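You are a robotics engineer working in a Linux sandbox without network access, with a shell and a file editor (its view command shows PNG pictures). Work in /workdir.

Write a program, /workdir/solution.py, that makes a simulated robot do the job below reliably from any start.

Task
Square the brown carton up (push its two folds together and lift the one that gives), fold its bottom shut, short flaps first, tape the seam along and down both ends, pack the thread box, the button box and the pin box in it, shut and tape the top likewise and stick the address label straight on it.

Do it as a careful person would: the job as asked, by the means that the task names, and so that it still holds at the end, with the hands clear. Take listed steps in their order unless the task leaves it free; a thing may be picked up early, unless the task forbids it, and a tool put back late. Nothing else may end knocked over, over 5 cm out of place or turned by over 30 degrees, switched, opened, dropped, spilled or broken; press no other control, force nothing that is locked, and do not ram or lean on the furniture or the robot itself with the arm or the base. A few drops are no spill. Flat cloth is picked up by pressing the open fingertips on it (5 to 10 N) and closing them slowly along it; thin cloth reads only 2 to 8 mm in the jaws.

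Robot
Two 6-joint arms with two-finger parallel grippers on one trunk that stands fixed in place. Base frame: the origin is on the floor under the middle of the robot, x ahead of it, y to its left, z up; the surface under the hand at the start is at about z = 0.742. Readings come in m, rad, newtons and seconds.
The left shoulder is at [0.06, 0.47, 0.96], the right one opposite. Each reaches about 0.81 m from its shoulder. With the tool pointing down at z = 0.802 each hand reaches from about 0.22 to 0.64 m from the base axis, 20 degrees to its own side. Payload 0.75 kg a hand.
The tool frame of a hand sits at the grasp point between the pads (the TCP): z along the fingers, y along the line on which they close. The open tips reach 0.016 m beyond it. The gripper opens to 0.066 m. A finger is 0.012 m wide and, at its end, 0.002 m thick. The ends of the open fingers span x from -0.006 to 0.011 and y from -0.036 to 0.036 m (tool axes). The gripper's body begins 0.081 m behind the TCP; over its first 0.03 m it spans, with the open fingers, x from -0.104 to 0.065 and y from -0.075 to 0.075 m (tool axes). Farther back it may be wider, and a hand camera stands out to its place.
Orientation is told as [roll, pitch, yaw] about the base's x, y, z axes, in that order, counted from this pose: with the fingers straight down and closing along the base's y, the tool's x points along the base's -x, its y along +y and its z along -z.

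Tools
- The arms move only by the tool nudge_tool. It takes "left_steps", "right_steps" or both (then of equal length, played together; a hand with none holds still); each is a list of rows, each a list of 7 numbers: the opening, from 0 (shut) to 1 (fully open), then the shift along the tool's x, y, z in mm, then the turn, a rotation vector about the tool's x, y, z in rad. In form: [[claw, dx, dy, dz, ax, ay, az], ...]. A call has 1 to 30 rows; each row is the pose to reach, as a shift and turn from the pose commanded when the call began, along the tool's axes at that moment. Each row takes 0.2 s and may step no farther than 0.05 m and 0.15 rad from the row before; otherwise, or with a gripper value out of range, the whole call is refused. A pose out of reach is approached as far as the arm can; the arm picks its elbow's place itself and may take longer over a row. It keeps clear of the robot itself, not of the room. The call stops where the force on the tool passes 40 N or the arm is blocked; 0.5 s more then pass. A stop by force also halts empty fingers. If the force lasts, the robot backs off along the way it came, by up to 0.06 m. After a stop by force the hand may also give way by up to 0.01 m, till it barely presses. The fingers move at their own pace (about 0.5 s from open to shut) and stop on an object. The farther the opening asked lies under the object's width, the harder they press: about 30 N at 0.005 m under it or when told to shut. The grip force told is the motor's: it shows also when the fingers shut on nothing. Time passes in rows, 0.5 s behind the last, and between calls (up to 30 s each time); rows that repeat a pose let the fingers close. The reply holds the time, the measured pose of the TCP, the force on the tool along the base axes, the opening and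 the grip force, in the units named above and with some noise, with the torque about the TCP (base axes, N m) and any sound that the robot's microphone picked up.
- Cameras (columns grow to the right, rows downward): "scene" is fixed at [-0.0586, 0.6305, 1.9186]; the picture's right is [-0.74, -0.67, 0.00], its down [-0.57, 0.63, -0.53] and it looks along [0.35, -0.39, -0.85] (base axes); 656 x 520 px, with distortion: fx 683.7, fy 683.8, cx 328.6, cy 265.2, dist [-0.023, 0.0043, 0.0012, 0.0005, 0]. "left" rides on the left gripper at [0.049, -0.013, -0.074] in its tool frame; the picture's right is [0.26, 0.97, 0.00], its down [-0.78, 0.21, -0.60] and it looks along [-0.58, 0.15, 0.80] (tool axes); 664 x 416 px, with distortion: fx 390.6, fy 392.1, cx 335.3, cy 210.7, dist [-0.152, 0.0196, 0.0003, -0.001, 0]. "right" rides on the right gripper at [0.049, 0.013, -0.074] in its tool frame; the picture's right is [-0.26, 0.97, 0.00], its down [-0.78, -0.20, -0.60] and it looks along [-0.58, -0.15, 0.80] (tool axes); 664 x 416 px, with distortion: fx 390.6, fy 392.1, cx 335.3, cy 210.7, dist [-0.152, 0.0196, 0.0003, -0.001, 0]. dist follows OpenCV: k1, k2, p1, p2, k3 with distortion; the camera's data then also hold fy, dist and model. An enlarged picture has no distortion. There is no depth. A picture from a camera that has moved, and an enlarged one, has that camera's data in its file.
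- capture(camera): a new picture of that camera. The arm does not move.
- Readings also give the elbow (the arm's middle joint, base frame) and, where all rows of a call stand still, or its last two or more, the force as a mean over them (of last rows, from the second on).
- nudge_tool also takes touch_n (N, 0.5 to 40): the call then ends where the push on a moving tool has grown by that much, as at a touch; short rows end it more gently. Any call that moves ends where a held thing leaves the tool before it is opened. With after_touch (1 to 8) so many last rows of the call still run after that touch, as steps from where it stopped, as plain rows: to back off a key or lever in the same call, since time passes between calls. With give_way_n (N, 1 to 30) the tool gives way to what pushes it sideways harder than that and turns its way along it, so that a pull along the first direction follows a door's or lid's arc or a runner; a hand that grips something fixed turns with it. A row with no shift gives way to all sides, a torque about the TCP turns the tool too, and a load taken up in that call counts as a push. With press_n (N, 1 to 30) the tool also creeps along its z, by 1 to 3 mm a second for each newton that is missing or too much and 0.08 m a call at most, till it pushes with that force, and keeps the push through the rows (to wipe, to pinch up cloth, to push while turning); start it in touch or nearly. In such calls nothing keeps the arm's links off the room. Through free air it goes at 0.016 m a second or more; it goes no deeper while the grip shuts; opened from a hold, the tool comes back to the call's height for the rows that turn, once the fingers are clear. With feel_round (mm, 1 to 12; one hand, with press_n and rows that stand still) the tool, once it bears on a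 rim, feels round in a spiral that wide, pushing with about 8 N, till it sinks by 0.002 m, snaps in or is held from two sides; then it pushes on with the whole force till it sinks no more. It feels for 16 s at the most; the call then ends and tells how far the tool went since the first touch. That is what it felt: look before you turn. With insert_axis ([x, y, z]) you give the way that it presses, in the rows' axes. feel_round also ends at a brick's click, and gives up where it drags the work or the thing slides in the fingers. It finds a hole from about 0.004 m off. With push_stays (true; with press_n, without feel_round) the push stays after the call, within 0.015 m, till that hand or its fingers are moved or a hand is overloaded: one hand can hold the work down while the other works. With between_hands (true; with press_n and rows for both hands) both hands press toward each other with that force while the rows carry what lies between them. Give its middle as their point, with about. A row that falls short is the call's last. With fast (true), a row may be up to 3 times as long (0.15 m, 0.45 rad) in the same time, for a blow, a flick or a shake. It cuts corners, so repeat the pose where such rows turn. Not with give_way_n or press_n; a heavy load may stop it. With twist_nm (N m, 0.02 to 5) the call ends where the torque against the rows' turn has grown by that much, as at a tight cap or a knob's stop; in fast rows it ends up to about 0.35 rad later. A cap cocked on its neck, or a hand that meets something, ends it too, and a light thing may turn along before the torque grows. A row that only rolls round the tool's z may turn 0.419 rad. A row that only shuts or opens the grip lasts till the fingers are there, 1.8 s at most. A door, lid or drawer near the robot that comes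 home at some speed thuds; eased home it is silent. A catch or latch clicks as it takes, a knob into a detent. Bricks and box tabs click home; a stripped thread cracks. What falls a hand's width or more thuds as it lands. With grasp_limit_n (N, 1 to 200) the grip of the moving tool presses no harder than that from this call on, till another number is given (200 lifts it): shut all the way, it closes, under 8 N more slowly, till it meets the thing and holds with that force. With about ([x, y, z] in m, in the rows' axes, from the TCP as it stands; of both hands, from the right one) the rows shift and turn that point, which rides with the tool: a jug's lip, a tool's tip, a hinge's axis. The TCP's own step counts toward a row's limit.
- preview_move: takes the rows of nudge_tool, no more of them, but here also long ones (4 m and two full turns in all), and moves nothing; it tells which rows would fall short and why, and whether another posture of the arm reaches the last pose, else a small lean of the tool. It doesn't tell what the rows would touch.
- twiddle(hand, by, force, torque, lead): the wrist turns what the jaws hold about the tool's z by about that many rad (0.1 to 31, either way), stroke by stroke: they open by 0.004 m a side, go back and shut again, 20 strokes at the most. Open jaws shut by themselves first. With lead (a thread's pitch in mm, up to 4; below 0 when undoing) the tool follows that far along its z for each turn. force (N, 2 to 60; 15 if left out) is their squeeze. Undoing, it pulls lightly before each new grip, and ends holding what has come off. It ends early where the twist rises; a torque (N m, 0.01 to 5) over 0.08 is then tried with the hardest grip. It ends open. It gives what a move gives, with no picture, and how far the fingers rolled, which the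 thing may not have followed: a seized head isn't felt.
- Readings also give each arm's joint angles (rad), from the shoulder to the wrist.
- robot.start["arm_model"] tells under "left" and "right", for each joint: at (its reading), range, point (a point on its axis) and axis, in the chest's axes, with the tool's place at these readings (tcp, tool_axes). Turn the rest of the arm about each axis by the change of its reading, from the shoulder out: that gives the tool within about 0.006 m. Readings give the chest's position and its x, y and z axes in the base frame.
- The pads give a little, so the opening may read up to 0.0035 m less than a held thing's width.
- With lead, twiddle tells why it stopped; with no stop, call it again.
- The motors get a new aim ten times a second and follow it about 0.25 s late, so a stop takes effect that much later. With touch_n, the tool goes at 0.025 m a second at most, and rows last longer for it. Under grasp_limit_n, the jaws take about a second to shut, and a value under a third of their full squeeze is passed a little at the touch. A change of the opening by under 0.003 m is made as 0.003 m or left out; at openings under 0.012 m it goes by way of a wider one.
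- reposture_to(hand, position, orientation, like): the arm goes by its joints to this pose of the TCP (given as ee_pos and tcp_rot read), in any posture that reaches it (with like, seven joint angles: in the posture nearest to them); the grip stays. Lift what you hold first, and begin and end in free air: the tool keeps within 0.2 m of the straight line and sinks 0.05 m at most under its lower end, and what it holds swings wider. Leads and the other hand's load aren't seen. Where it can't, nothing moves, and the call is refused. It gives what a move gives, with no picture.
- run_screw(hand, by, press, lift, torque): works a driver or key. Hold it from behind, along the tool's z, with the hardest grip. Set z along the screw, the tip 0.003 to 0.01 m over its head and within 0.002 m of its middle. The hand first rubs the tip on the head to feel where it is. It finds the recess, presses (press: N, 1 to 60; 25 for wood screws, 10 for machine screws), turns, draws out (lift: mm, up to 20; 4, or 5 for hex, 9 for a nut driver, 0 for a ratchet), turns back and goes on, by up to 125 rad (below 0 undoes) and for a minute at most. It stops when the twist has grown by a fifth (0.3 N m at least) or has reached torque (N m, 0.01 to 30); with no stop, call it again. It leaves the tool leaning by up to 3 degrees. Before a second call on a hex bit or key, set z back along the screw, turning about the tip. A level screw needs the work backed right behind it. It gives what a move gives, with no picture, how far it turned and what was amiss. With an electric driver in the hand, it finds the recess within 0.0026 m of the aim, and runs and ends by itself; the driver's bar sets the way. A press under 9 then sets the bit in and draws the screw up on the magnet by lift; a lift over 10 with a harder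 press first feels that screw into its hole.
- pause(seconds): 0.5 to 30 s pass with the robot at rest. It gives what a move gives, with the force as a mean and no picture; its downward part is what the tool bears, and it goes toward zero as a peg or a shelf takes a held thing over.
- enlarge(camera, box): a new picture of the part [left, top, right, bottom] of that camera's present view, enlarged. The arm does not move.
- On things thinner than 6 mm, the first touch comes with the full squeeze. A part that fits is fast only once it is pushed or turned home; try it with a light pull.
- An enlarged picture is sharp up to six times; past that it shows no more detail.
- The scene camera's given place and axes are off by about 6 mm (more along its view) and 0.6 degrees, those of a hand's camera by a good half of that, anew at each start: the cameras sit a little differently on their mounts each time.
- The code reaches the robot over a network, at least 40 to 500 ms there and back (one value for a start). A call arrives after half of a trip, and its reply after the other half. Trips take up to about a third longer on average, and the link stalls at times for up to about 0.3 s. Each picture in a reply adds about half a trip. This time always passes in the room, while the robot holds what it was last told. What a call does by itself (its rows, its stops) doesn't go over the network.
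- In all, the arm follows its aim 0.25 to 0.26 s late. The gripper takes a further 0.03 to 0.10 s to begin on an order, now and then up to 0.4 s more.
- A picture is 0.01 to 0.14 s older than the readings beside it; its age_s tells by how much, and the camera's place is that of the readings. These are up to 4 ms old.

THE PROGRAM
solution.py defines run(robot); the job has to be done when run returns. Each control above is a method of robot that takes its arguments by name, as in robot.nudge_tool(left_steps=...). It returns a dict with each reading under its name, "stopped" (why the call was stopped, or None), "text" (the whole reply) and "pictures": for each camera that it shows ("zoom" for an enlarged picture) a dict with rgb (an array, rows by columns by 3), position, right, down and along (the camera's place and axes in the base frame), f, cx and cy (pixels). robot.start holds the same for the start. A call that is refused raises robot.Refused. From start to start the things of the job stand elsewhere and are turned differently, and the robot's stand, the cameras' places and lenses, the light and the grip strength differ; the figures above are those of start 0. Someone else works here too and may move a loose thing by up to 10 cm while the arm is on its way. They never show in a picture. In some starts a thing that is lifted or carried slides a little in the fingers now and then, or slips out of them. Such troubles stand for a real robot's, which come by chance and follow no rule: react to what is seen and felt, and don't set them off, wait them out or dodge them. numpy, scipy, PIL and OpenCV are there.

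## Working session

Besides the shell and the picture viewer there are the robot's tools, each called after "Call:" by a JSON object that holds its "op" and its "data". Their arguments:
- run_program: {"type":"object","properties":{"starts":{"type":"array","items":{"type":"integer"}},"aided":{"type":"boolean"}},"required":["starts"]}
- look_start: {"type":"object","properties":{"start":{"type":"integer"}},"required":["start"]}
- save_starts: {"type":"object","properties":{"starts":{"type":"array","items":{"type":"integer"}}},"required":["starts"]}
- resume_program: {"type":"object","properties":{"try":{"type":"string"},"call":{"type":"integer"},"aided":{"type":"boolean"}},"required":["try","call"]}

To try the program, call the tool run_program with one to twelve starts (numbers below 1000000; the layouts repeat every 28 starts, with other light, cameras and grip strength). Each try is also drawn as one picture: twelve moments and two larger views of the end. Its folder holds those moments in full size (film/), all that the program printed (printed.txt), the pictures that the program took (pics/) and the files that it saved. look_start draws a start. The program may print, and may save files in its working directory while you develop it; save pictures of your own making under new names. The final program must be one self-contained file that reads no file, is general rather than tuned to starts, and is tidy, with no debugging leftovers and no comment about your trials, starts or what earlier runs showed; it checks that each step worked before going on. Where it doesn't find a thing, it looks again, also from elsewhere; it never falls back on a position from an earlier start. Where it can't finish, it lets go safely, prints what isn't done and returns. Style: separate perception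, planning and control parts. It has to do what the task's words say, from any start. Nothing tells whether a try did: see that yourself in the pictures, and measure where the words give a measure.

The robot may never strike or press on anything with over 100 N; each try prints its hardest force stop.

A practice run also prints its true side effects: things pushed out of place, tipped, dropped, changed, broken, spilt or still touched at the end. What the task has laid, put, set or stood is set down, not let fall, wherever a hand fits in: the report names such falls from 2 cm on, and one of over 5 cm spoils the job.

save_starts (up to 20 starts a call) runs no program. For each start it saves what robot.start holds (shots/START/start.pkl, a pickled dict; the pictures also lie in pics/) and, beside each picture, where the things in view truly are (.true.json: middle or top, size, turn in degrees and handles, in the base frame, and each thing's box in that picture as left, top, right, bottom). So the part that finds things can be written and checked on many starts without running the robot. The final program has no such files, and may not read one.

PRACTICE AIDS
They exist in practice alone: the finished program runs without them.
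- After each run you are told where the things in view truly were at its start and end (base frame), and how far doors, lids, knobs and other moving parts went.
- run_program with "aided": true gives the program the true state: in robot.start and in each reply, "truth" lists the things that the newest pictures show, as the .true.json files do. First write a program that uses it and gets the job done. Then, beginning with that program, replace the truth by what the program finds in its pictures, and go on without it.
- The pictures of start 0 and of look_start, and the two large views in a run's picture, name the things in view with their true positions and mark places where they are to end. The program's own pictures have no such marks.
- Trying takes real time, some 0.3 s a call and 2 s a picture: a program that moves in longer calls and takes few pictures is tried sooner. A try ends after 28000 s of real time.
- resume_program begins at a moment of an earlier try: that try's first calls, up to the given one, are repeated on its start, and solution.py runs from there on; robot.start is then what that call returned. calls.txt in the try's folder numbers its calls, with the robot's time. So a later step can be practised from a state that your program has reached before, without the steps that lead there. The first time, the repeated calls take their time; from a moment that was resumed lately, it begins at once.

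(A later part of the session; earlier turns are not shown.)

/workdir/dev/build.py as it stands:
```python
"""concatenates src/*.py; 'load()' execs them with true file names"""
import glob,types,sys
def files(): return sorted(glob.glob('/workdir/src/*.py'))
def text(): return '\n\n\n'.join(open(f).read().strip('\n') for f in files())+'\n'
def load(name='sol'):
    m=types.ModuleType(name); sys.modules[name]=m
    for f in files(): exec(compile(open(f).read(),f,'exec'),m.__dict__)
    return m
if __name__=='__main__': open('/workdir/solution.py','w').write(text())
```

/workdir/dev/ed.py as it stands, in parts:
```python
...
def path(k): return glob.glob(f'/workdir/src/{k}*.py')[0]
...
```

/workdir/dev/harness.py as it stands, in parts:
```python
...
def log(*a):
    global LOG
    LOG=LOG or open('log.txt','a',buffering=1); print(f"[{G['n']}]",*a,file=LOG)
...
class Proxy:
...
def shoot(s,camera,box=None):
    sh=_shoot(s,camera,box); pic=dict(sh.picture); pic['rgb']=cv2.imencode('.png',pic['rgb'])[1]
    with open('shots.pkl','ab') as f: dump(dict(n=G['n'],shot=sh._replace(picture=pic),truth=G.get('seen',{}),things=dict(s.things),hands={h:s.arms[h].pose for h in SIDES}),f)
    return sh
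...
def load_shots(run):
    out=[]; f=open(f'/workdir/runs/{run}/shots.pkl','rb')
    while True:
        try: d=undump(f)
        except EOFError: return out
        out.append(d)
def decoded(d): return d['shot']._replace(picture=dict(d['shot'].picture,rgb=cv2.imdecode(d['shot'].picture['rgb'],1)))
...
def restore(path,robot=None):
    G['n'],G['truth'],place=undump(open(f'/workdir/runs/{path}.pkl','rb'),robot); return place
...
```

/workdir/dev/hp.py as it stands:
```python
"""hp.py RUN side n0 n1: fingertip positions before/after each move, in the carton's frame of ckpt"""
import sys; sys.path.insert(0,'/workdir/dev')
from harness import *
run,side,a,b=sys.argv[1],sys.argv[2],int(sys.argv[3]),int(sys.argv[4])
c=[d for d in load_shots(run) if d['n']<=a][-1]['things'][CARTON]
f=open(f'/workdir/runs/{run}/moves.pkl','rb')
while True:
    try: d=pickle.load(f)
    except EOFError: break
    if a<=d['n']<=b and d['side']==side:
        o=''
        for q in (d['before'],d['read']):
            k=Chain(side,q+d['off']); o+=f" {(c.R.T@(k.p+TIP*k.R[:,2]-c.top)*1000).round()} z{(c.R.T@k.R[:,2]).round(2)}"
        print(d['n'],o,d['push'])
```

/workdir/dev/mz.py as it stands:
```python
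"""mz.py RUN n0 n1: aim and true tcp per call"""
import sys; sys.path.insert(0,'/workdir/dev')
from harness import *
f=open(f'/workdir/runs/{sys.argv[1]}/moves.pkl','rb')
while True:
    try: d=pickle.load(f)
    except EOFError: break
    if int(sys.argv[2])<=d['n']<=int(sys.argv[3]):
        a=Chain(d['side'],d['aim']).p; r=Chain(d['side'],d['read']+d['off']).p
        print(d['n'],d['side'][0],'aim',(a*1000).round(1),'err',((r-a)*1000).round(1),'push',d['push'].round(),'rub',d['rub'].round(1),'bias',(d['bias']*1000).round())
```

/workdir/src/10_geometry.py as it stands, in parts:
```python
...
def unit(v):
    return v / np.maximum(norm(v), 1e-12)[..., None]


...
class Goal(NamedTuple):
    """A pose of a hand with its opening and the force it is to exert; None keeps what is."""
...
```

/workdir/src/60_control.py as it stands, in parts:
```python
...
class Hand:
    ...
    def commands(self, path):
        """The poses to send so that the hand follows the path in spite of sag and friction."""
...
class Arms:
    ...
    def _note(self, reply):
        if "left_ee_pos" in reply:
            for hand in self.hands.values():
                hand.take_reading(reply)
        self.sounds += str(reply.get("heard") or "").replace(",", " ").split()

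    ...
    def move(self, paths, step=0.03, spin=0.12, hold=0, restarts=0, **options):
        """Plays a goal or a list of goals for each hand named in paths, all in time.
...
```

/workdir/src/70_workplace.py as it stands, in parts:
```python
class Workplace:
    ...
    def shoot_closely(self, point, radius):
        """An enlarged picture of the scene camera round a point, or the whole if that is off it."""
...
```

```bash
cd /workdir; cat runs/084_start8/log.txt | cut -c1-220
```

```text
[280] first raw (False, [0.515, -0.01, 0.861])
[290] 180 0 8 [-1.7 54.9  1.9] [ 3. -1.  8.] (False, [0.515, -0.01, 0.861])
[298] 180 0 12 [-1.7 58.6  1.9] [-5.  4.  8.] (False, [0.515, -0.011, 0.861])
[306] 180 0 16 [-1.3 57.3  2. ] [-2.  2. 13.] (False, [0.515, -0.011, 0.861])
[314] 180 0 20 [-0.2 55.6  1.6] [ 2. -0. 19.] (False, [0.516, -0.011, 0.861])
[322] 180 0 25 [ 1.5 53.4  1.7] [10. -7. 26.] (False, [0.516, -0.012, 0.861])
[331] 180 0.5 8 [-0.9 54.3  3.3] [ 1.  1. 11.] (False, [0.517, -0.013, 0.861])
[339] 180 0.5 12 [-0.9 54.2  3.2] [-1.  3.  9.] (False, [0.518, -0.014, 0.861])
[347] 180 0.5 16 [-1.2 53.4  3.1] [-3.  2. 12.] (False, [0.518, -0.014, 0.861])
[355] 180 0.5 20 [-1.1 57.3  2.9] [-3.  3. 16.] (False, [0.518, -0.014, 0.861])
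[363] 180 0.5 25 [-0.3 53.6  2.9] [ 9. -7. 28.] (False, [0.519, -0.015, 0.861])
[369] -90 0 8 [-0.8 56.5  1.2] [-4.  3.  7.] (False, [0.519, -0.016, 0.861])
[377] -90 0 12 [-0.5 56.   0.9] [ 6. -3. 12.] (False, [0.519, -0.016, 0.861])
[385] -90 0 16 [-1.4 55.9  1.1] [-2.  2. 13.] (False, [0.52, -0.017, 0.861])
[393] -90 0 20 [-2.  55.4  1. ] [ 2. -2. 19.] (False, [0.52, -0.017, 0.861])
[401] -90 0 25 [-1.2 57.7  1. ] [-9.  7. 21.] (False, [0.521, -0.017, 0.861])
```

```bash
cd /workdir; python3 - <<'E'
import sys; sys.path.insert(0,'/workdir/dev')
from harness import *
S=[decoded(d).picture['rgb'] for d in load_shots('081_start8') if d['shot'].camera=='left']
cv2.imwrite('/workdir/view/a.png',np.vstack([np.hstack(S[:2]),np.hstack(S[2:4])])[:,:,::-1])
E
cat runs/082_start8/printed.txt | tail -5; cat runs/083_start8/printed.txt | tail
```

```text
(no output)
```

View /workdir/view/a.png

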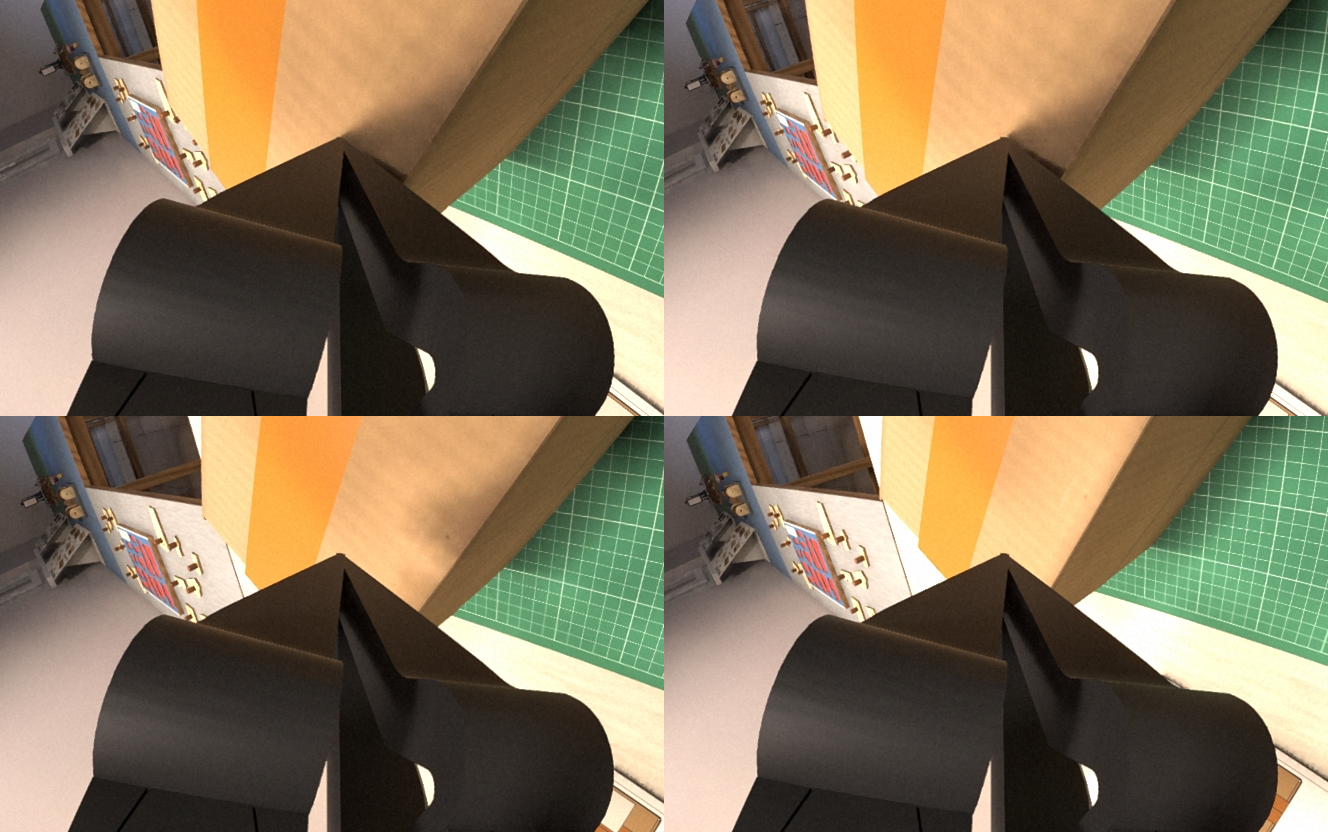

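```bash
cd /workdir; cat > solution.py <<'E'
import sys; sys.path.insert(0,'/workdir/dev')
from harness import *
def run(robot):
    r=Proxy(robot); place=restore('080_start8/4',r); G['n']=274; arms=place.arms
    arms._note(robot.start)
    place.things=[d for d in load_shots('080_start8') if d['n']==253][0]['things']
    H=arms[LEFT]; H.aim=Goal(*H.pose,0.0,-16*Z); H.sent=H.commands([H.aim])[0][:2]; H.in_step=True
    c=place.things[CARTON]
    def stuck():
        place.shoot_closely(c.centre,.2); T=G['seen']; t=T.get('brown carton back wall'); return t['centre'][2]>.866, t['centre']
    a=H.aim; back=unit(-a.R[:,2]*vec(1,1,0))
    for d,f,s in ((.003,14,2),(.006,11,3),(.009,8,2),(.011,4,1),(.012,0,0)):
        arms.move({LEFT:a.by(d*back,push=-f*Z+s*back)},step=.003); log(d,((H.tips-c.top)@c.R*1000).round(1)); place.shoot('left')
    arms.move({LEFT:a.by(.012*back+.045*Z,push=ZERO)}); log(stuck())
E
```

```text
(no output)
```

Call:
{"op": "resume_program", "data": {"try": "080_start8", "call": 274, "aided": true}}

```text
start 8: the program ran to its end; ended at 566 s after 12 calls; force stops 0; side effects: pc gun is still touched; picture: runs/085_start8/film.png
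truly, at the start (base frame, m): brown carton middle [0.499, 0.094, 0.744], turned -96.0 degrees; thread box middle [0.404, 0.344, 0.757], turned 79.0 degrees; brown carton inside top [0.457, 0.098, 0.815], turned -96.0 degrees; button box middle [0.617, 0.381, 0.756], turned 168.0 degrees; pin box middle [0.558, 0.3, 0.753], turned -179.0 degrees; address label middle [0.406, -0.274, 0.815], turned -83.0 degrees; brown carton back bottom flap middle [0.401, -0.036, 0.753], turned to 0.0 degrees (shut 90.0, open 0.0); brown carton back wall middle [0.484, -0.045, 0.753], turned to 178.0 degrees (shut 90.0, open 0.0); brown carton left bottom flap middle [0.422, 0.132, 0.75], turned to 0.0 degrees (shut 90.0, open 0.0); brown carton front bottom flap middle [0.415, 0.103, 0.744], turned to 0.0 degrees (shut 90.0, open 0.0); label feeder middle [0.439, -0.27, 0.777], turned -83.0 degrees; brown carton left wall middle [0.502, 0.124, 0.75], turned to 2.0 degrees (shut 90.0, open 0.0); brown carton back top flap middle [0.567, -0.054, 0.753], turned to 0.0 degrees (shut 90.0, open 0.0); brown carton left top flap middle [0.581, 0.115, 0.75], turned to 0.0 degrees (shut 90.0, open 0.0)
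truly, at the end (base frame, m): thread box middle [0.424, 0.536, 0.757], turned 19.0 degrees; brown carton inside top [0.474, -0.068, 0.903], turned -34.0 degrees; button box middle [0.617, 0.381, 0.756], turned 168.0 degrees; pin box middle [0.571, 0.488, 0.753], turned -179.0 degrees; brown carton back bottom flap middle [0.496, -0.039, 0.909], turned to 90.3 degrees (shut 90.0, open 0.0); blue tape gun middle [0.341, 0.017, 1.095], turned -37.0 degrees; brown carton back wall middle [0.516, -0.009, 0.861], turned to 90.5 degrees (shut 90.0, open 0.0); brown carton left bottom flap middle [0.42, -0.031, 0.905], turned to 90.0 degrees (shut 90.0, open 0.0); brown carton front bottom flap middle [0.454, -0.098, 0.909], turned to 90.3 degrees (shut 90.0, open 0.0); brown carton left wall middle [0.391, -0.011, 0.861], turned to 89.5 degrees (shut 90.0, open 0.0); brown carton back top flap middle [0.515, -0.01, 0.777], turned to 1.4 degrees (shut 90.0, open 0.0); brown carton left top flap middle [0.391, -0.011, 0.781], turned to -0.0 degrees (shut 90.0, open 0.0); label feeder middle [0.439, -0.27, 0.777], turned -83.0 degrees; carton leaflet middle [0.87, 0.136, 0.873], turned -103.0 degrees
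truly, parts that move: brown carton back bottom flap turns from 90 (shut) to 0 (open) degrees: 0 at the start, 0 to 90.3 on the way, 90.3 at the end; brown carton back wall turns from 90 (shut) to 0 (open) degrees: 178 at the start, 90.5 to 178 on the way, 90.5 at the end; brown carton left bottom flap turns from 90 (shut) to 0 (open) degrees: 0 at the start, 0 to 90.1 on the way, 90 at the end; brown carton front bottom flap turns from 90 (shut) to 0 (open) degrees: 0 at the start, 0 to 90.3 on the way, 90.3 at the end; brown carton left wall turns from 90 (shut) to 0 (open) degrees: 2 at the start, 2 to 89.5 on the way, 89.5 at the end; brown carton back top flap turns from 90 (shut) to 0 (open) degrees: 0 at the start, 0 to 8.3 on the way, 1.4 at the end; brown carton left top flap turns from 90 (shut) to 0 (open) degrees: 0 at the start, 0 to 0 on the way, -0 at the end
```

```bash
cd /workdir; cat runs/085_start8/log.txt | cut -c1-220;  python3 - <<'E'
import sys; sys.path.insert(0,'/workdir/dev')
from harness import *
S=[decoded(d).picture['rgb'][90:190,290:410] for d in load_shots('085_start8') if d['shot'].camera=='left']
cv2.imwrite('/workdir/view/a.png',cv2.resize(np.hstack(S),None,fx=2.5,fy=2.5)[:,:,::-1])
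E
```

```text
[275] 0.003 [ 0.3 60.8  2.6]
[277] 0.006 [ 0.3 71.6  3.4]
[279] 0.009 [ 0.  77.8  3.5]
[281] 0.011 [-3.8 68.4  3.9]
[283] 0.012 [-5.7 63.6  4.3]
[286] (False, [0.516, -0.009, 0.861])
```

View /workdir/view/a.png

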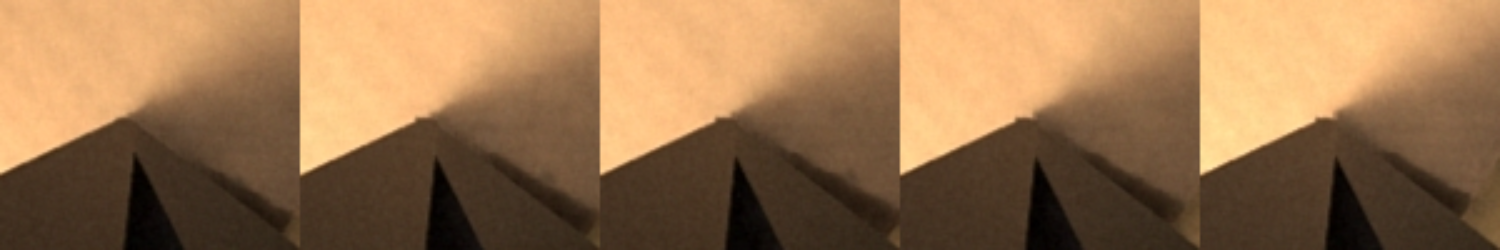

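```bash
cd /workdir; cat src/82_square.py
```

```text
def take_box(place, name, along, tilts):
    """Grips a box with the left hand and lifts it off the table."""
    arms = place.arms
    for _ in range(6):
        size = box_extent(name, place.things[name])
        path, _ = easiest(LEFT, box_grasps(place.things[name], size, along, tilts),
                          Obstacles(place.blocks(("table", "mat", name))))
        above, goal = path
        place.travel(LEFT, above)
        if has_moved(place, name, [place.view(LEFT), place.close_view(goal.p, 0.12)], 0.002):
            continue
        arms.move({LEFT: goal.by(0.03 * Z)})
        arms.settle(LEFT)
        arms.move({LEFT: goal}, step=0.01)
        arms.grip(LEFT, 0.0, hold=6, grasp_limit_n=12)
        arms[LEFT].hold(name, place.things.pop(name), box_balls(name))
        try:
            arms.move({LEFT: goal.by(0.018 * Z, grip=0.0)}, step=0.008)
        except Stopped:
            pass
        if abs(arms[LEFT].opening - size[1]) < 0.005:
            return
        arms.move({LEFT: goal._replace(grip=0.0)}, step=0.008)
        place.put_down(LEFT)
        arms.move({LEFT: [goal, goal, above]}, step=0.015)
    raise Trouble(f"the {name} could not be picked up")


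def set_box_down(place, keep_clear):
    """Sets the box in the left hand down on the table, away from the given balls."""
    arms, hand = place.arms, place.arms[LEFT]
    name = hand.holding
    goal = plan_parking(hand, keep_clear, Obstacles(place.blocks(("table", "mat"))),
                        place.things["mat"])
    place.travel(LEFT, goal.by(0.018 * Z), room=0.004)
    arms.move({LEFT: goal.by(0.001 * Z)}, step=0.008)
    arms.grip(LEFT, 1.0)
    place.put_down(LEFT)
    arms.shift(LEFT, 0.07 * Z)
    locate(place, name, [place.view(LEFT), place.close_view(goal.p, 0.12)])


def carton_views(place, radius=0.25):
    carton = place.things[CARTON]
    return [place.close_view(carton.edge_points(slice(None)).mean(0), radius)] + [place.view(side) for side in SIDES]


def slide_flat(place, target):
    """Presses on the flat carton with both hands and slides it toward the target."""
    arms, carton = place.arms, place.things[CARTON]
    paths, end = plan_slide(carton, target, place.fixed(boxes=True), 6)
    for side in SIDES:
        place.rest(side, around(carton.p, 0.2))
    for side, path in paths.items():
        place.travel(side, path[0].by(0.05 * Z, push=ZERO))
    if has_moved(place, CARTON, carton_views(place), 0.01):
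        return
    arms.move({side: [path[0].by(0.012 * Z, push=ZERO), path[0]] for side, path in paths.items()}, step=0.012)
    arms.move(paths, step=0.012, hold=2)
    arms.move({side: [path[-1].by(push=ZERO), path[-1].by(0.08 * Z, push=ZERO)] for side, path in paths.items()})
    for side in SIDES:
        place.rest(side, around(carton.p, 0.2))
    place.things[CARTON] = end
    locate(place, CARTON, carton_views(place))


def lay_out(place):
    """Makes room, and slides the flat carton to where both hands can get at its folds."""
    mat = place.things["mat"]
    for _ in range(14):
        carton = place.things[CARTON]
        target = plan_flat_place(carton, place.fixed(), mat)
        costs = [flat_place_cost(spot, place.fixed(), mat) for spot in (carton, target)]
        print("lay out", carton.p.round(3), heading(carton.u), target.p.round(3), heading(target.u), costs)
        if costs[0] < costs[1] + 0.25:
            target = carton
        needed = room_needed(carton, target)
        in_the_way = [name for name in BOX_SIZES if name in place.things
                      and Obstacles(place.things[name].blocks()).gap(*needed) < 0.008]
        if place.arms[LEFT].holding:
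            set_box_down(place, needed)
        elif in_the_way:
            name = max(in_the_way, key=lambda name: place.things[name].p[1])
            take_box(place, name, 0.0, (0, 10, 20))
            set_box_down(place, needed)
        elif target is carton:
            return
        else:
            slide_flat(place, target)
    raise Trouble("the flat carton could not be slid to a place with room to square it up")


def track(place, views, loose=(), guesses=()):
    """Follows the opened carton in the views; tells whether they leave no doubt of it."""
    carton, fit = track_carton([place.things[CARTON], *guesses], views, place.others(CARTON), loose)
    print("track", carton.centre.round(3), round(heading(carton.u)), carton.joints[:5].round(), round(float(fit), 2))
    if fit > 0.35:
        place.things[CARTON] = carton
    return fit > 0.35


def inspect(place, loose=(), guesses=()):
    """Looks at the opened carton with the scene camera and each free hand; gives the views."""
    for ahead, aside in ((0.35, 0.5), (0.8, 0.15), (0.0, 0.9)):
        centre = place.things[CARTON].centre
        views = [place.look(side, centre, 0.15, vec(ahead, sign * aside, -1), 0.34)
                 for side, sign in zip(SIDES, (-1, 1)) if not place.arms[side].holding]
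        views.insert(0, place.close_view(centre, 0.26))
        if track(place, views, loose, guesses):
            return views
    raise Trouble("the carton does not look as it should")


def carton_has_moved(place, tolerance=0.004):
    """A last look, with the hands in their places, at whether the carton is where it was."""
    before = place.things[CARTON]
    if not track(place, carton_views(place, 0.26)):
        inspect(place)
        return True
    after = place.things[CARTON]
    return norm(after.centre - before.centre) + 0.1 * norm(after.u - before.u) > tolerance


def feel_for_folds(place, rises):
    """Sets the shut tips against the folds of the flat carton, so high above the mat."""
    arms, carton = place.arms, place.things[CARTON]
    spots = {side: beside_fold(side, carton, place.things["mat"]) for side in SIDES}
    arms.move({side: goal.by(0.011 * Z) for side, (goal, _) in spots.items()})
    arms.settle(*SIDES)
    folds, heights = at_folds(carton, 2, 0, 0, 24, -0.002), {}
    for side, (goal, ground) in spots.items():
        touch = arms.feel(side, -Z)
        if touch is None or abs(touch[2] - goal.p[2]) > 0.006:
            raise Trouble("a hand did not come down on the table beside its fold")
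        heights[side] = touch[2] + MAT_Z - ground + rises[side]
        arms.move({side: Goal(vec(*goal.p[:2], heights[side] + 0.002))})
    arms.move({side: Goal(vec(*folds[side].p[:2], heights[side])) for side in SIDES}, step=0.003)
    for side in SIDES:
        arms.level(side, heights[side])


def prise_open(place, rises):
    """Pushes the folds of the flat carton together and lifts the one that gives.

    The push grows until the folds come nearer; gives how much stiffer than usual they are.
    """
    arms, carton = place.arms, place.things[CARTON]
    feel_for_folds(place, rises)
    left, right, u = arms[LEFT].aim, arms[RIGHT].aim, carton.u
    stages = [{LEFT: left.by(push=squeeze * u), RIGHT: right.by(lift * Z, push=-squeeze * u)}
              for squeeze, lift in PRISING]
    arms.move(both(stages[:1]), hold=1)
    span = norm(arms[RIGHT].tips - arms[LEFT].tips)
    if abs(span - LENGTH - WIDTH) < 0.012:
        arms.move(both(stages[1:]), step=0.002)
        for squeeze in np.arange(PRISING[-1][0], min(hardest_squeeze(carton), 24), 2):
            goals = at_folds(carton, OPENING[0][0], 0, squeeze, OPENING[0][3])
            goals[LEFT] = left.by(push=goals[LEFT].push)
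            arms.move(goals, step=0.003, hold=2)
            closer = span - norm(arms[RIGHT].tips - arms[LEFT].tips)
            print("prise", squeeze, round(span, 4), round(closer, 4))
            if closer > 0.025:
                break
            if closer > 0.0058:
                return (squeeze / PRISING[-1][0]) ** 0.7
    arms.move(both([stages[0], {LEFT: left, RIGHT: right}]), step=0.006)
    raise Trouble("the fold did not give")


def square_up(place, rises):
    """Opens the carton past square, so that it springs back to square."""
    arms, carton = place.arms, place.things[CARTON]
    flat = carton.corner_angle < 12
    stages = [stage for stage in OPENING[1:] + OVERFOLDING if stage[0] > carton.corner_angle]
    tilt = 24 if flat else stages[0][3]
    ready = at_folds(carton, carton.corner_angle, 0, 0, tilt, 0.007 if flat else 0.02)
    place.take_places({side: goal.by(0.05 * Z) for side, goal in ready.items()})
    if has_moved(place, CARTON, carton_views(place)) if flat else carton_has_moved(place):
        return
    if flat:
        place.stiffness = prise_open(place, rises)
    else:
        arms.move(both([ready, at_folds(carton, carton.corner_angle, 0, 3, tilt)]), step=0.008)
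    arms.move(both([at_folds(carton, corner, lift, place.stiffness * squeeze, tilt)
                    for corner, lift, squeeze, tilt in stages]), step=0.008)
    arms.wait(10)
    arms.move(both([at_folds(carton, *stage) for stage in LAYING_BACK]), step=0.008)
    away = at_folds(carton, *AWAY)
    arms.move({side: [goal.by(0.01 * Z), goal.by(0.06 * Z)] for side, goal in away.items()},
              step=0.015)
    place.things[CARTON] = carton.with_joints(0, 88)
    inspect(place, loose=(0,))


def closing_place(place, top):
    return plan_closing_place(place.fixed(boxes=True), place.fixed(without=GUN),
                              place.things["mat"], top)


def stand_up(place):
    """Takes the lying carton by its upper wall and stands it on its top flaps."""
    arms, carton = place.arms, place.things[CARTON]
    target, path, _ = plan_standing_up(carton, closing_place(place, False),
                                       place.fixed(boxes=True), place.things["mat"])
    entry, carrying = path[:len(STANDING_ENTRY)], path[len(STANDING_ENTRY):]
    place.rest(RIGHT, around(target.top, 0.15))
    place.travel(LEFT, entry[0])
    if carton_has_moved(place, 0.006):
        return
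    arms.settle(LEFT)
    arms.move({LEFT: entry[1:]}, step=0.015)
    arms.grip(LEFT, 0.0, grasp_limit_n=200)
    arms.move({LEFT: carrying[:-1]}, step=0.02)
    arms.settle(LEFT)
    arms.move({LEFT: carrying[-1]}, step=0.008)
    arms.grip(LEFT, 0.4)
    p, R = carrying[-1][:2]
    arms.move({LEFT: [Goal(point, within_reach(LEFT, point, turn(target.v, -lean) @ R, ZERO))
                      for point, lean in ((p + 0.04 * Z, 14), (p + 0.11 * Z, 28))]})
    standing = target.with_joints(0, carton.corner_angle)
    place.things[CARTON] = standing.at(standing.p + target.centre - standing.centre)
    inspect(place, loose=(0,), guesses=[carton])
```

```bash
cd /workdir; for s in 7 16; do echo == $s; sed -n '/CKPT 2/,$p' runs/080_start$s/log.txt | cut -c1-170 | head -24; done; echo == 13; sed -n '/CKPT 6/,$p' runs/080_start13/log.txt | cut -c1-170 | head -12
```

```text
== 7
[147] CKPT 2 t=315 real=285 cpu=21
[154] track [0.462 0.207 0.815] -89 [91.  3. -4. -4. -1.] 0.76
[154]    true (array([0.462, 0.21 , 0.816]), -89.0) lw=91 rw=91 ([0.462, 0.209, 0.744], -89.0, 0)
[171] track [ 0.459 -0.032  0.861] -37 [86.  0.  1.  0. -1.] 0.81
[171]    true (array([ 0.46 , -0.029,  0.861]), -36.0) ftf=2 lw=85 rw=85 ([0.413, -0.083, 0.861], -36.0, 90)
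[171] CKPT 3 t=363 real=327 cpu=24
[171] closing place [ 0.459 -0.032  0.861] -36.70613015322797 [ 0.47  -0.04   0.861] -36.0 2.064120518706449 1.1631376723984805
[178] track [ 0.459 -0.032  0.861] -37 [86.  0.  1. -1.  0.] 0.7
[178]    true (array([ 0.46 , -0.029,  0.861]), -36.0) ftf=2 lw=85 rw=85 ([0.413, -0.083, 0.861], -36.0, 90)
[182] Trying again, as the left hand cannot reach [0.387 0.021 1.014].
[193] track [ 0.472 -0.035  0.861] -32 [86. -1.  0.  0. -2.] 0.71
[193]    true (array([ 0.473, -0.032,  0.861]), -31.0) ftf=1 lw=86 rw=86 ([0.432, -0.091, 0.861], -31.0, 90)
[193] closing place [ 0.472 -0.035  0.861] -31.757027328741078 [ 0.47  -0.04   0.861] -36.0 1.5987695141220268 1.1631376723984805
[198] track [ 0.473 -0.035  0.861] -32 [86. -0.  1. -1. -1.] 0.73
[198]    true (array([ 0.473, -0.032,  0.861]), -31.0) ftf=1 lw=86 rw=86 ([0.432, -0.091, 0.861], -31.0, 90)
[203] Trying again, as the left hand cannot reach [0.387 0.021 1.014].
[215] track [ 0.477 -0.031  0.861] -32 [86. -0.  1.  1. -2.] 0.76
[215]    true (array([ 0.478, -0.028,  0.861]), -31.0) lbf=-1 lw=86 rw=86 ([0.436, -0.087, 0.861], -31.0, 90)
[215] closing place [ 0.477 -0.031  0.861] -31.974135853291674 [ 0.47  -0.04   0.861] -36.0 2.0994204850568594 1.1631376723984805
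[221] track [ 0.477 -0.032  0.861] -32 [86.  0.  1. -1. -1.] 0.72
[221]    true (array([ 0.478, -0.028,  0.861]), -31.0) lbf=-1 lw=86 rw=86 ([0.436, -0.087, 0.861], -31.0, 90)
[226] Trying again, as the left hand cannot reach [0.387 0.021 1.014].
[238] track [ 0.476 -0.03   0.861] -29 [83. -1.  1.  1. -2.] 0.73
[238]    true (array([ 0.476, -0.027,  0.861]), -28.0) lbf=-1 lw=83 rw=83 ([0.435, -0.086, 0.861], -28.0, 90)
== 16
[160] CKPT 2 t=350 real=308 cpu=24
[168] track [0.416 0.25  0.815] -92 [92.  2.  0. -4. -0.] 0.75
[168]    true (array([0.416, 0.248, 0.816]), -93.0) lw=92 rw=92 ([0.416, 0.246, 0.744], -93.0, 0)
[176] !! stopped in row 1 (left hand): the force on the tool passed its limit at 42 N (the readings are from after the stop); the commanded pose is now the measured one
[176] Trying again, as stopped in row 1 (left hand): the force on the tool passed its limit at 42 N (the readings are from after the stop); the commanded pose is now the 
[188] track [0.486 0.037 0.861] -73 [53.  4.  0. -1. -1.] 0.24
[188]    true (array([0.468, 0.209, 0.861]), -24.0) Kbf=-36 ftf=1 lw=82 rw=82 ([0.431, 0.148, 0.861], -24.0, 90)
[193] track [ 0.514 -0.198  0.861] -7 [5. 0. 0. 0. 0.] 0.05
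[193]    true (array([0.468, 0.209, 0.861]), -24.0) Kbf=-36 ftf=1 lw=82 rw=82 ([0.431, 0.148, 0.861], -24.0, 90)
[198] track [ 0.51  -0.206  0.861] -48 [22.  1.  0.  3.  0.] 0.09
[198]    true (array([0.468, 0.209, 0.861]), -24.0) Kbf=-36 ftf=1 lw=82 rw=82 ([0.431, 0.148, 0.861], -24.0, 90)
[198] Trying again, as the carton does not look as it should.
[209] track [ 0.522 -0.198  0.861] -59 [29. -0.  0.  0.  0.] 0.08
[209]    true (array([0.468, 0.209, 0.861]), -24.0) Kbf=-36 ftf=1 lw=82 rw=82 ([0.431, 0.148, 0.861], -24.0, 90)
[214] track [ 0.503 -0.127  0.861] -50 [91. -5.  0.  4. -2.] 0.1
[214]    true (array([0.468, 0.209, 0.861]), -24.0) Kbf=-36 ftf=1 lw=82 rw=82 ([0.431, 0.148, 0.861], -24.0, 90)
[219] track [0.486 0.218 0.815] -121 [ 89.   9.   4. -17.  -3.] 0.28
[219]    true (array([0.468, 0.209, 0.861]), -24.0) Kbf=-36 ftf=1 lw=82 rw=82 ([0.431, 0.148, 0.861], -24.0, 90)
[219] Trying again, as the carton does not look as it should.
[230] track [0.408 0.156 0.861] -71 [130.   8.  -1.  -2.  -0.] 0.3
[230]    true (array([0.468, 0.209, 0.861]), -24.0) Kbf=-36 ftf=1 lw=82 rw=82 ([0.431, 0.148, 0.861], -24.0, 90)
[235] track [ 0.504 -0.215  0.861] -49 [ 6.  0.  0.  3. -0.] 0.1
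[235]    true (array([0.468, 0.209, 0.861]), -24.0) Kbf=-36 ftf=1 lw=82 rw=82 ([0.431, 0.148, 0.861], -24.0, 90)
[240] track [0.487 0.218 0.815] -121 [ 89.   9.   3. -17.  -3.] 0.28
== 13
[357] CKPT 6 t=885 real=815 cpu=42
[361] recognise thread box [0.325 0.379 0.76 ] -164 [0.93]
[365] recognise thread box [0.325 0.377 0.76 ] -168 [0.61]
[369] recognise thread box [0.325 0.379 0.76 ] -165 [0.94]
[373] recognise thread box [0.325 0.377 0.76 ] -168 [0.61]
[377] recognise thread box [0.325 0.379 0.76 ] -165 [0.94]
[381] recognise thread box [0.325 0.377 0.76 ] -168 [0.6]
[381] Trying again, as the thread box could not be picked up.
[392] track [0.413 0.048 0.792] -97 [90. -1. -2.  1.  1.] 0.77
[392]    true (array([0.41 , 0.048, 0.792]), -97.0) Kbf=90 lw=90 rbf=90 rw=90 ([0.482, 0.04, 0.792], -97.0, 90)
[398] recognise thread box [0.325 0.379 0.76 ] -165 [0.94]
[402] recognise thread box [0.325 0.377 0.76 ] -168 [0.59]
```

```bash
cd /workdir; cat src/55_paths.py | sed -n '1,200p'; python3 dev/mz.py 080_start16 170 178 2>&1 | cut -c1-200
```

```text
# ======================================================================================
# Planning: the paths of the hands for each step, and the places to work at
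# ======================================================================================

def strain(paths, obstacles, cargo=None):
    """0 for paths that are easy and clear when played together, 1 or more if they are not safe."""
    margins, balls = [], []
    for side, path in paths.items():
        q = joint_path(side, np.array([goal.p for goal in path]),
                       np.array([goal.R for goal in path]))
        if np.isnan(q).any():
            return 20.0
        balls.append(Chain(side, q).balls(max(goal.grip for goal in path), cargo))
        margins += [joint_room(q).min() / 0.15, (q[:, 2].min() - 0.4) / 0.25,
                    (np.abs(q[:, 4]).min() - 0.08) / 0.22, obstacles.gap(*balls[-1]).min() / 0.02]
    if len(balls) == 2:
        margins.append((gap_between(*balls).min() + 0.004) / 0.015)
    return min(20.0, (np.maximum(1 - np.array(margins), 0) ** 2).sum())


def both(pairs):
    """Turns a list of goals for both hands into a path for each hand."""
    return {side: [pair[side] for pair in pairs] for side in SIDES}


def easiest(side, paths, obstacles, cargo=None):
    """The least strained of the paths, which come in order of preference, and its strain."""
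    best, least = None, np.inf
    for rank, path in enumerate(paths):
        if 0.02 * rank >= least:
            break
        cost = strain({side: path}, obstacles, cargo) + 0.02 * rank
        if cost < least:
            best, least = path, cost
    return best, least


def footprint(thing, height=0.01):
    """Small balls along the outline of a thing's solids on the table."""
    points = thing.edge_points(slice(None, None, 3))
    points = points[points[:, 2] < TABLE_Z + 0.08]
    return np.c_[points[:, :2], np.full(len(points), TABLE_Z + height)], np.zeros(len(points))


def glide(a, b, share):
    """The thing a on its way to the place of b, turning about its middle."""
    middle = a.R.T @ (a.edge_points(slice(None)).mean(0) - a.p)
    R = rot(share * rotvec(b.R @ a.R.T)) @ a.R
    return a.at(a.point(middle) + share * (b.point(middle) - a.point(middle)) - R @ middle, R)


# ---- sliding, squaring and standing up the carton ----

CLOSING_PLACE, PACKING_PLACE = vec(0.41, -0.04, -30), vec(0.41, 0.05, -105)
TIP_RISES = ((0.0015, 0.006), (0.0025, 0.007), (0.0005, 0.005))
PRISING = ((5, 0), (9, 0.003), (12, 0.007), (12, 0.02), (12, 0.035))
WAIST_TORQUE = 9.3
OPENING = ((25, 0, 12, 24), (32, 0, 10, 28), (40, 0, 8, 32), (55, 0, 6, 38), (70, 0, 5, 40))
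OVERFOLDING = ((85, 12, 4, 40), (100, 25, 4, 40), (115, 40, 4, 40), (128, 53, 4, 40),
               (138, 63, 4, 40))
STANDING_ENTRY = ((0.105, 25), (0.067, 20), (0.037, 10), (0, 0))
AWAY = (85, 0, 0, 44, 0.03)
LAYING_BACK = ((125, 50, 3, 40), (112, 30, 2, 42), (102, 15, 1, 46), (96, 4, 0, 48), (90, 0, 0, 46))


def at_folds(carton, corner, lift, squeeze, tilt, out=0.0):
    """Both hands' shut tips at the folds, as the carton opens and rolls up by the angle lift."""
    u = carton.u
    pivot = carton.p + LENGTH / 2 * u + 0.012 * carton.R[:, 2]
    arms = {LEFT: LENGTH * blend(-u, Z, lift) - (0.003 + out) * u - CARD * Z,
            RIGHT: WIDTH * blend(u, Z, corner - lift) + (0.003 + out) * u - 0.002 * Z}
    push = squeeze * unit(arms[RIGHT] - arms[LEFT])
    turns = {LEFT: aimed(heading(u), max(tilt, 40), -90), RIGHT: aimed(heading(-u), tilt, 90)}
    return {side: tips_at(pivot + arms[side], turns[side], 0.0, sign * push)
            for side, sign in zip(SIDES, (1, -1))}


def beside_fold(side, carton, mat):
    """Where a hand's tips stand on the mat or the table, well off its edge; and the height there."""
    for out in (0.007, 0.019):
        goal = at_folds(carton, 2, 0, 0, 24, out)[side]
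        tips = goal.p + TIP * goal.R[:, 2]
        beyond = (np.abs((tips - mat.p) @ mat.R)[:2] - MAT_HALF).max()
        if abs(beyond) > 0.006:
            break
    ground = MAT_Z if beyond < 0 else TABLE_Z
    return goal.by((ground - tips[2]) * Z), ground


def standing_up_paths(carton, target):
    """Ways to take the lying carton by its upper wall and stand it up.

    The hand levels out as it slides over the flap, so that it keeps clear of the robot's stand.
    """
    w = carton.R[:, 2]
    roof = carton.p + WIDTH * blend(carton.u, carton.v, carton.corner_angle) + CARD / 2 * Z
    R = target.R @ carton.R.T
    for spot, swing, roll in itertools.product((-0.04, -0.06, -0.02, 0.01), (0, 6), (1, -1)):
        inward = blend(-w, carton.u, swing)
        point = roof + spot * carton.u + 0.033 * w
        entry = [tips_at(point - back * inward, axes_from(blend(inward, -Z, pitch), roll * Z),
                         0.5, ZERO) for back, pitch in STANDING_ENTRY]
        lifted = entry[-1].by(0.07 * Z, grip=0.0)
        end = Goal(target.centre + R @ (entry[-1].p - carton.centre), R @ lifted.R, 0.0, ZERO)
        yield entry + [lifted, between(lifted, end.by(0.025 * Z), 0.5).by(0.03 * Z),
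                       end.by(0.025 * Z), end.by(0.003 * Z)]


def plan_standing_up(carton, wish, obstacles, mat):
    """Where to stand the carton up, at or short of the wished-for place; the path; its strain."""
    plans = []
    for short, angle in ((0, 0), (0.025, 0), (0.05, 0), (0.05, -25), (0.09, -25), (0.13, -40)):
        target = standing_carton(wish.centre + short * bearing(115), heading(wish.u) + angle)
        path, cost = easiest(LEFT, standing_up_paths(carton, target), obstacles)
        plans.append((target, path, cost + 6 * short + standing_cost(target, obstacles, mat)))
        if cost < 0.5:
            break
    return min(plans, key=lambda plan: plan[2])


def hardest_squeeze(carton):
    """The force between the folds beyond which an arm counts as blocked."""
    return WAIST_TORQUE / max(abs((carton.p - SHOULDER[side]) @ carton.R[:, 2]) for side in SIDES)


def squaring_paths(carton):
    stages = [(2, 0, 0, 24, 0.012), OPENING[1], OPENING[4], OVERFOLDING[-1], LAYING_BACK[-2], AWAY]
    return both([at_folds(carton, *stage) for stage in stages])


def flat_place_cost(carton, fixed, mat):
    cost = strain(squaring_paths(carton), fixed)
    cost += ramp(fixed.gap(*footprint(carton)), 0.025, 0) ** 2
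    if cost < 3:
        standing = standing_carton(CLOSING_PLACE[:2], CLOSING_PLACE[2])
        cost += easiest(LEFT, standing_up_paths(carton.with_joints(0, 88), standing), fixed)[1]
    folds = np.abs(carton.p + np.outer((-0.11, 0.25), carton.u) - mat.p)[:, :2]
    beyond = np.maximum(folds - vec(0.1, 0.19), 0).sum(0)
    return cost + beyond @ vec(8, 1) + 0.15 * max(23 - hardest_squeeze(carton), 0)


def plan_flat_place(carton, fixed, mat):
    """A place for the flat carton, not far from where it lies, at which it can be squared up."""
    trials = [lying_carton(x, y, yaw) for x in np.arange(0.36, 0.57, 0.02)
              for y in np.arange(0.04, 0.27, 0.02) for yaw in range(-110, -59, 10)]

    def effort(trial):
        return (0.5 * norm(trial.p - carton.p) + 0.1 * norm(rotvec(trial.R @ carton.R.T))
                + 0.3 * np.abs(trial.u[0]))

    best, least = None, np.inf
    for trial in sorted(trials, key=effort):
        if effort(trial) >= least:
            break
        cost = effort(trial) + flat_place_cost(trial, fixed, mat)
        if cost < least and min(fixed.gap(*footprint(glide(carton, trial, share)))
                                for share in (0.25, 0.5, 0.75)) > 0.004:
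            best, least = trial, cost
    if best is None:
        raise Trouble("there is no room to square the carton up")
    return best


def plan_slide(carton, target, obstacles, press):
    """Paths on which both hands slide the flat carton all or part of the way; where it gets to."""
    spots = [vec(s, 0.008, w) for s in np.linspace(-0.07, 0.21, 8) for w in (0, -0.04, 0.04, -0.085, 0.085)]
    pairs = sorted(itertools.permutations(range(len(spots)), 2),
                   key=lambda pair: -min(norm(spots[pair[0]] - spots[pair[1]]), 0.25)
                   + abs(spots[pair[0]][2]) + abs(spots[pair[1]][2]))
    for part in (1, 0.6, 0.4, 0.25):
        stages = [glide(carton, target, part * share) for share in np.linspace(0, 1, 5)]
        paths = {}
        for side, (index, spot) in itertools.product(SIDES, enumerate(spots)):
            points = [stage.point(spot) for stage in stages]
            path = [tips_at(point, aimed(heading(point - SHOULDER[side]), 22), 0.0, -press * Z)
                    for point in points]
            if strain({side: path}, obstacles) < 0.3:
                paths[side, index] = path
        for left, right in pairs:
            if (LEFT, left) in paths and (RIGHT, right) in paths and norm(spots[left] - spots[right]) > 0.17:
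                pair = {LEFT: paths[LEFT, left], RIGHT: paths[RIGHT, right]}
                if strain(pair, obstacles) < 0.6:
                    return pair, stages[-1]
    raise Trouble("the hands cannot get at the flat carton")


def room_needed(carton, target):
    """Balls that cover where the flat carton slides and where the left hand works on it."""
    path = squaring_paths(target)[LEFT]
    q = joint_path(LEFT, np.array([goal.p for goal in path]), np.array([goal.R for goal in path]))
    centres, radii = Chain(LEFT, q).balls(0.0)
    swept = [footprint(glide(carton, target, share)) for share in np.linspace(0, 1, 9)]
    return (np.vstack([*centres] + [balls[0] for balls in swept]),
            np.concatenate([radii] * len(q) + [balls[1] for balls in swept]))


# ---- the boxes ----

def box_balls(name):
    length, width, height = BOX_SIZES[name]
170 l aim [264.6 298.3 893.8] err [-0.6 -0.3 -0.4] push [0. 0. 0.] rub [ 1. -1.  1.  1. -1. -1.] bias [ 5. -0.  8. 11. -3. -7.]
171 l aim [368.  294.6 887. ] err [-2.8  2.  -0.9] push [0. 0. 0.] rub [ 1.  1. -1.  1.  1. -1.] bias [ 5. -0.  8. 11. -3. -7.]
172 l aim [368.  294.6 887. ] err [-1.9  1.4  1.1] push [0. 0. 0.] rub [ 1.  1. -1.  1.  1. -1.] bias [ 5. -0.  8. 11. -3. -7.]
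173 l aim [389.4  73.3 935.2] err [ 8.4  0.2 20.6] push [0. 0. 0.] rub [ 1.  1. -1. -1.  1. -1.] bias [ 5. -0.  8. 11. -3. -7.]
174 l aim [389.4  73.3 935.2] err [-11.4 -12.   11.9] push [0. 0. 0.] rub [ 1.  1.  1. -1.  1. -1.] bias [  5.  28.  18. -20.  -3. -60.]
175 l aim [389.4  73.3 935.2] err [-15.7 -13.9   9.4] push [0. 0. 0.] rub [1. 1. 1. 1. 1. 1.] bias [ 27.  46.  25.  -8.  -3. -51.]
177 l aim [373.4  54.8 945.3] err [ 23.4  28.  -30.7] push [0. 0. 0.] rub [ 1.  1.  1.  1. -1.  1.] bias [ 56.  60.  29.  22.  -4. -14.]
178 l aim [373.3  56.  990.3] err [ 25.8  27.2 -27.3] push [0. 0. 0.] rub [ 1.  -1.  -1.   1.   1.   0.4] bias [ 56.  60.  29.  22.  -4. -14.]
```

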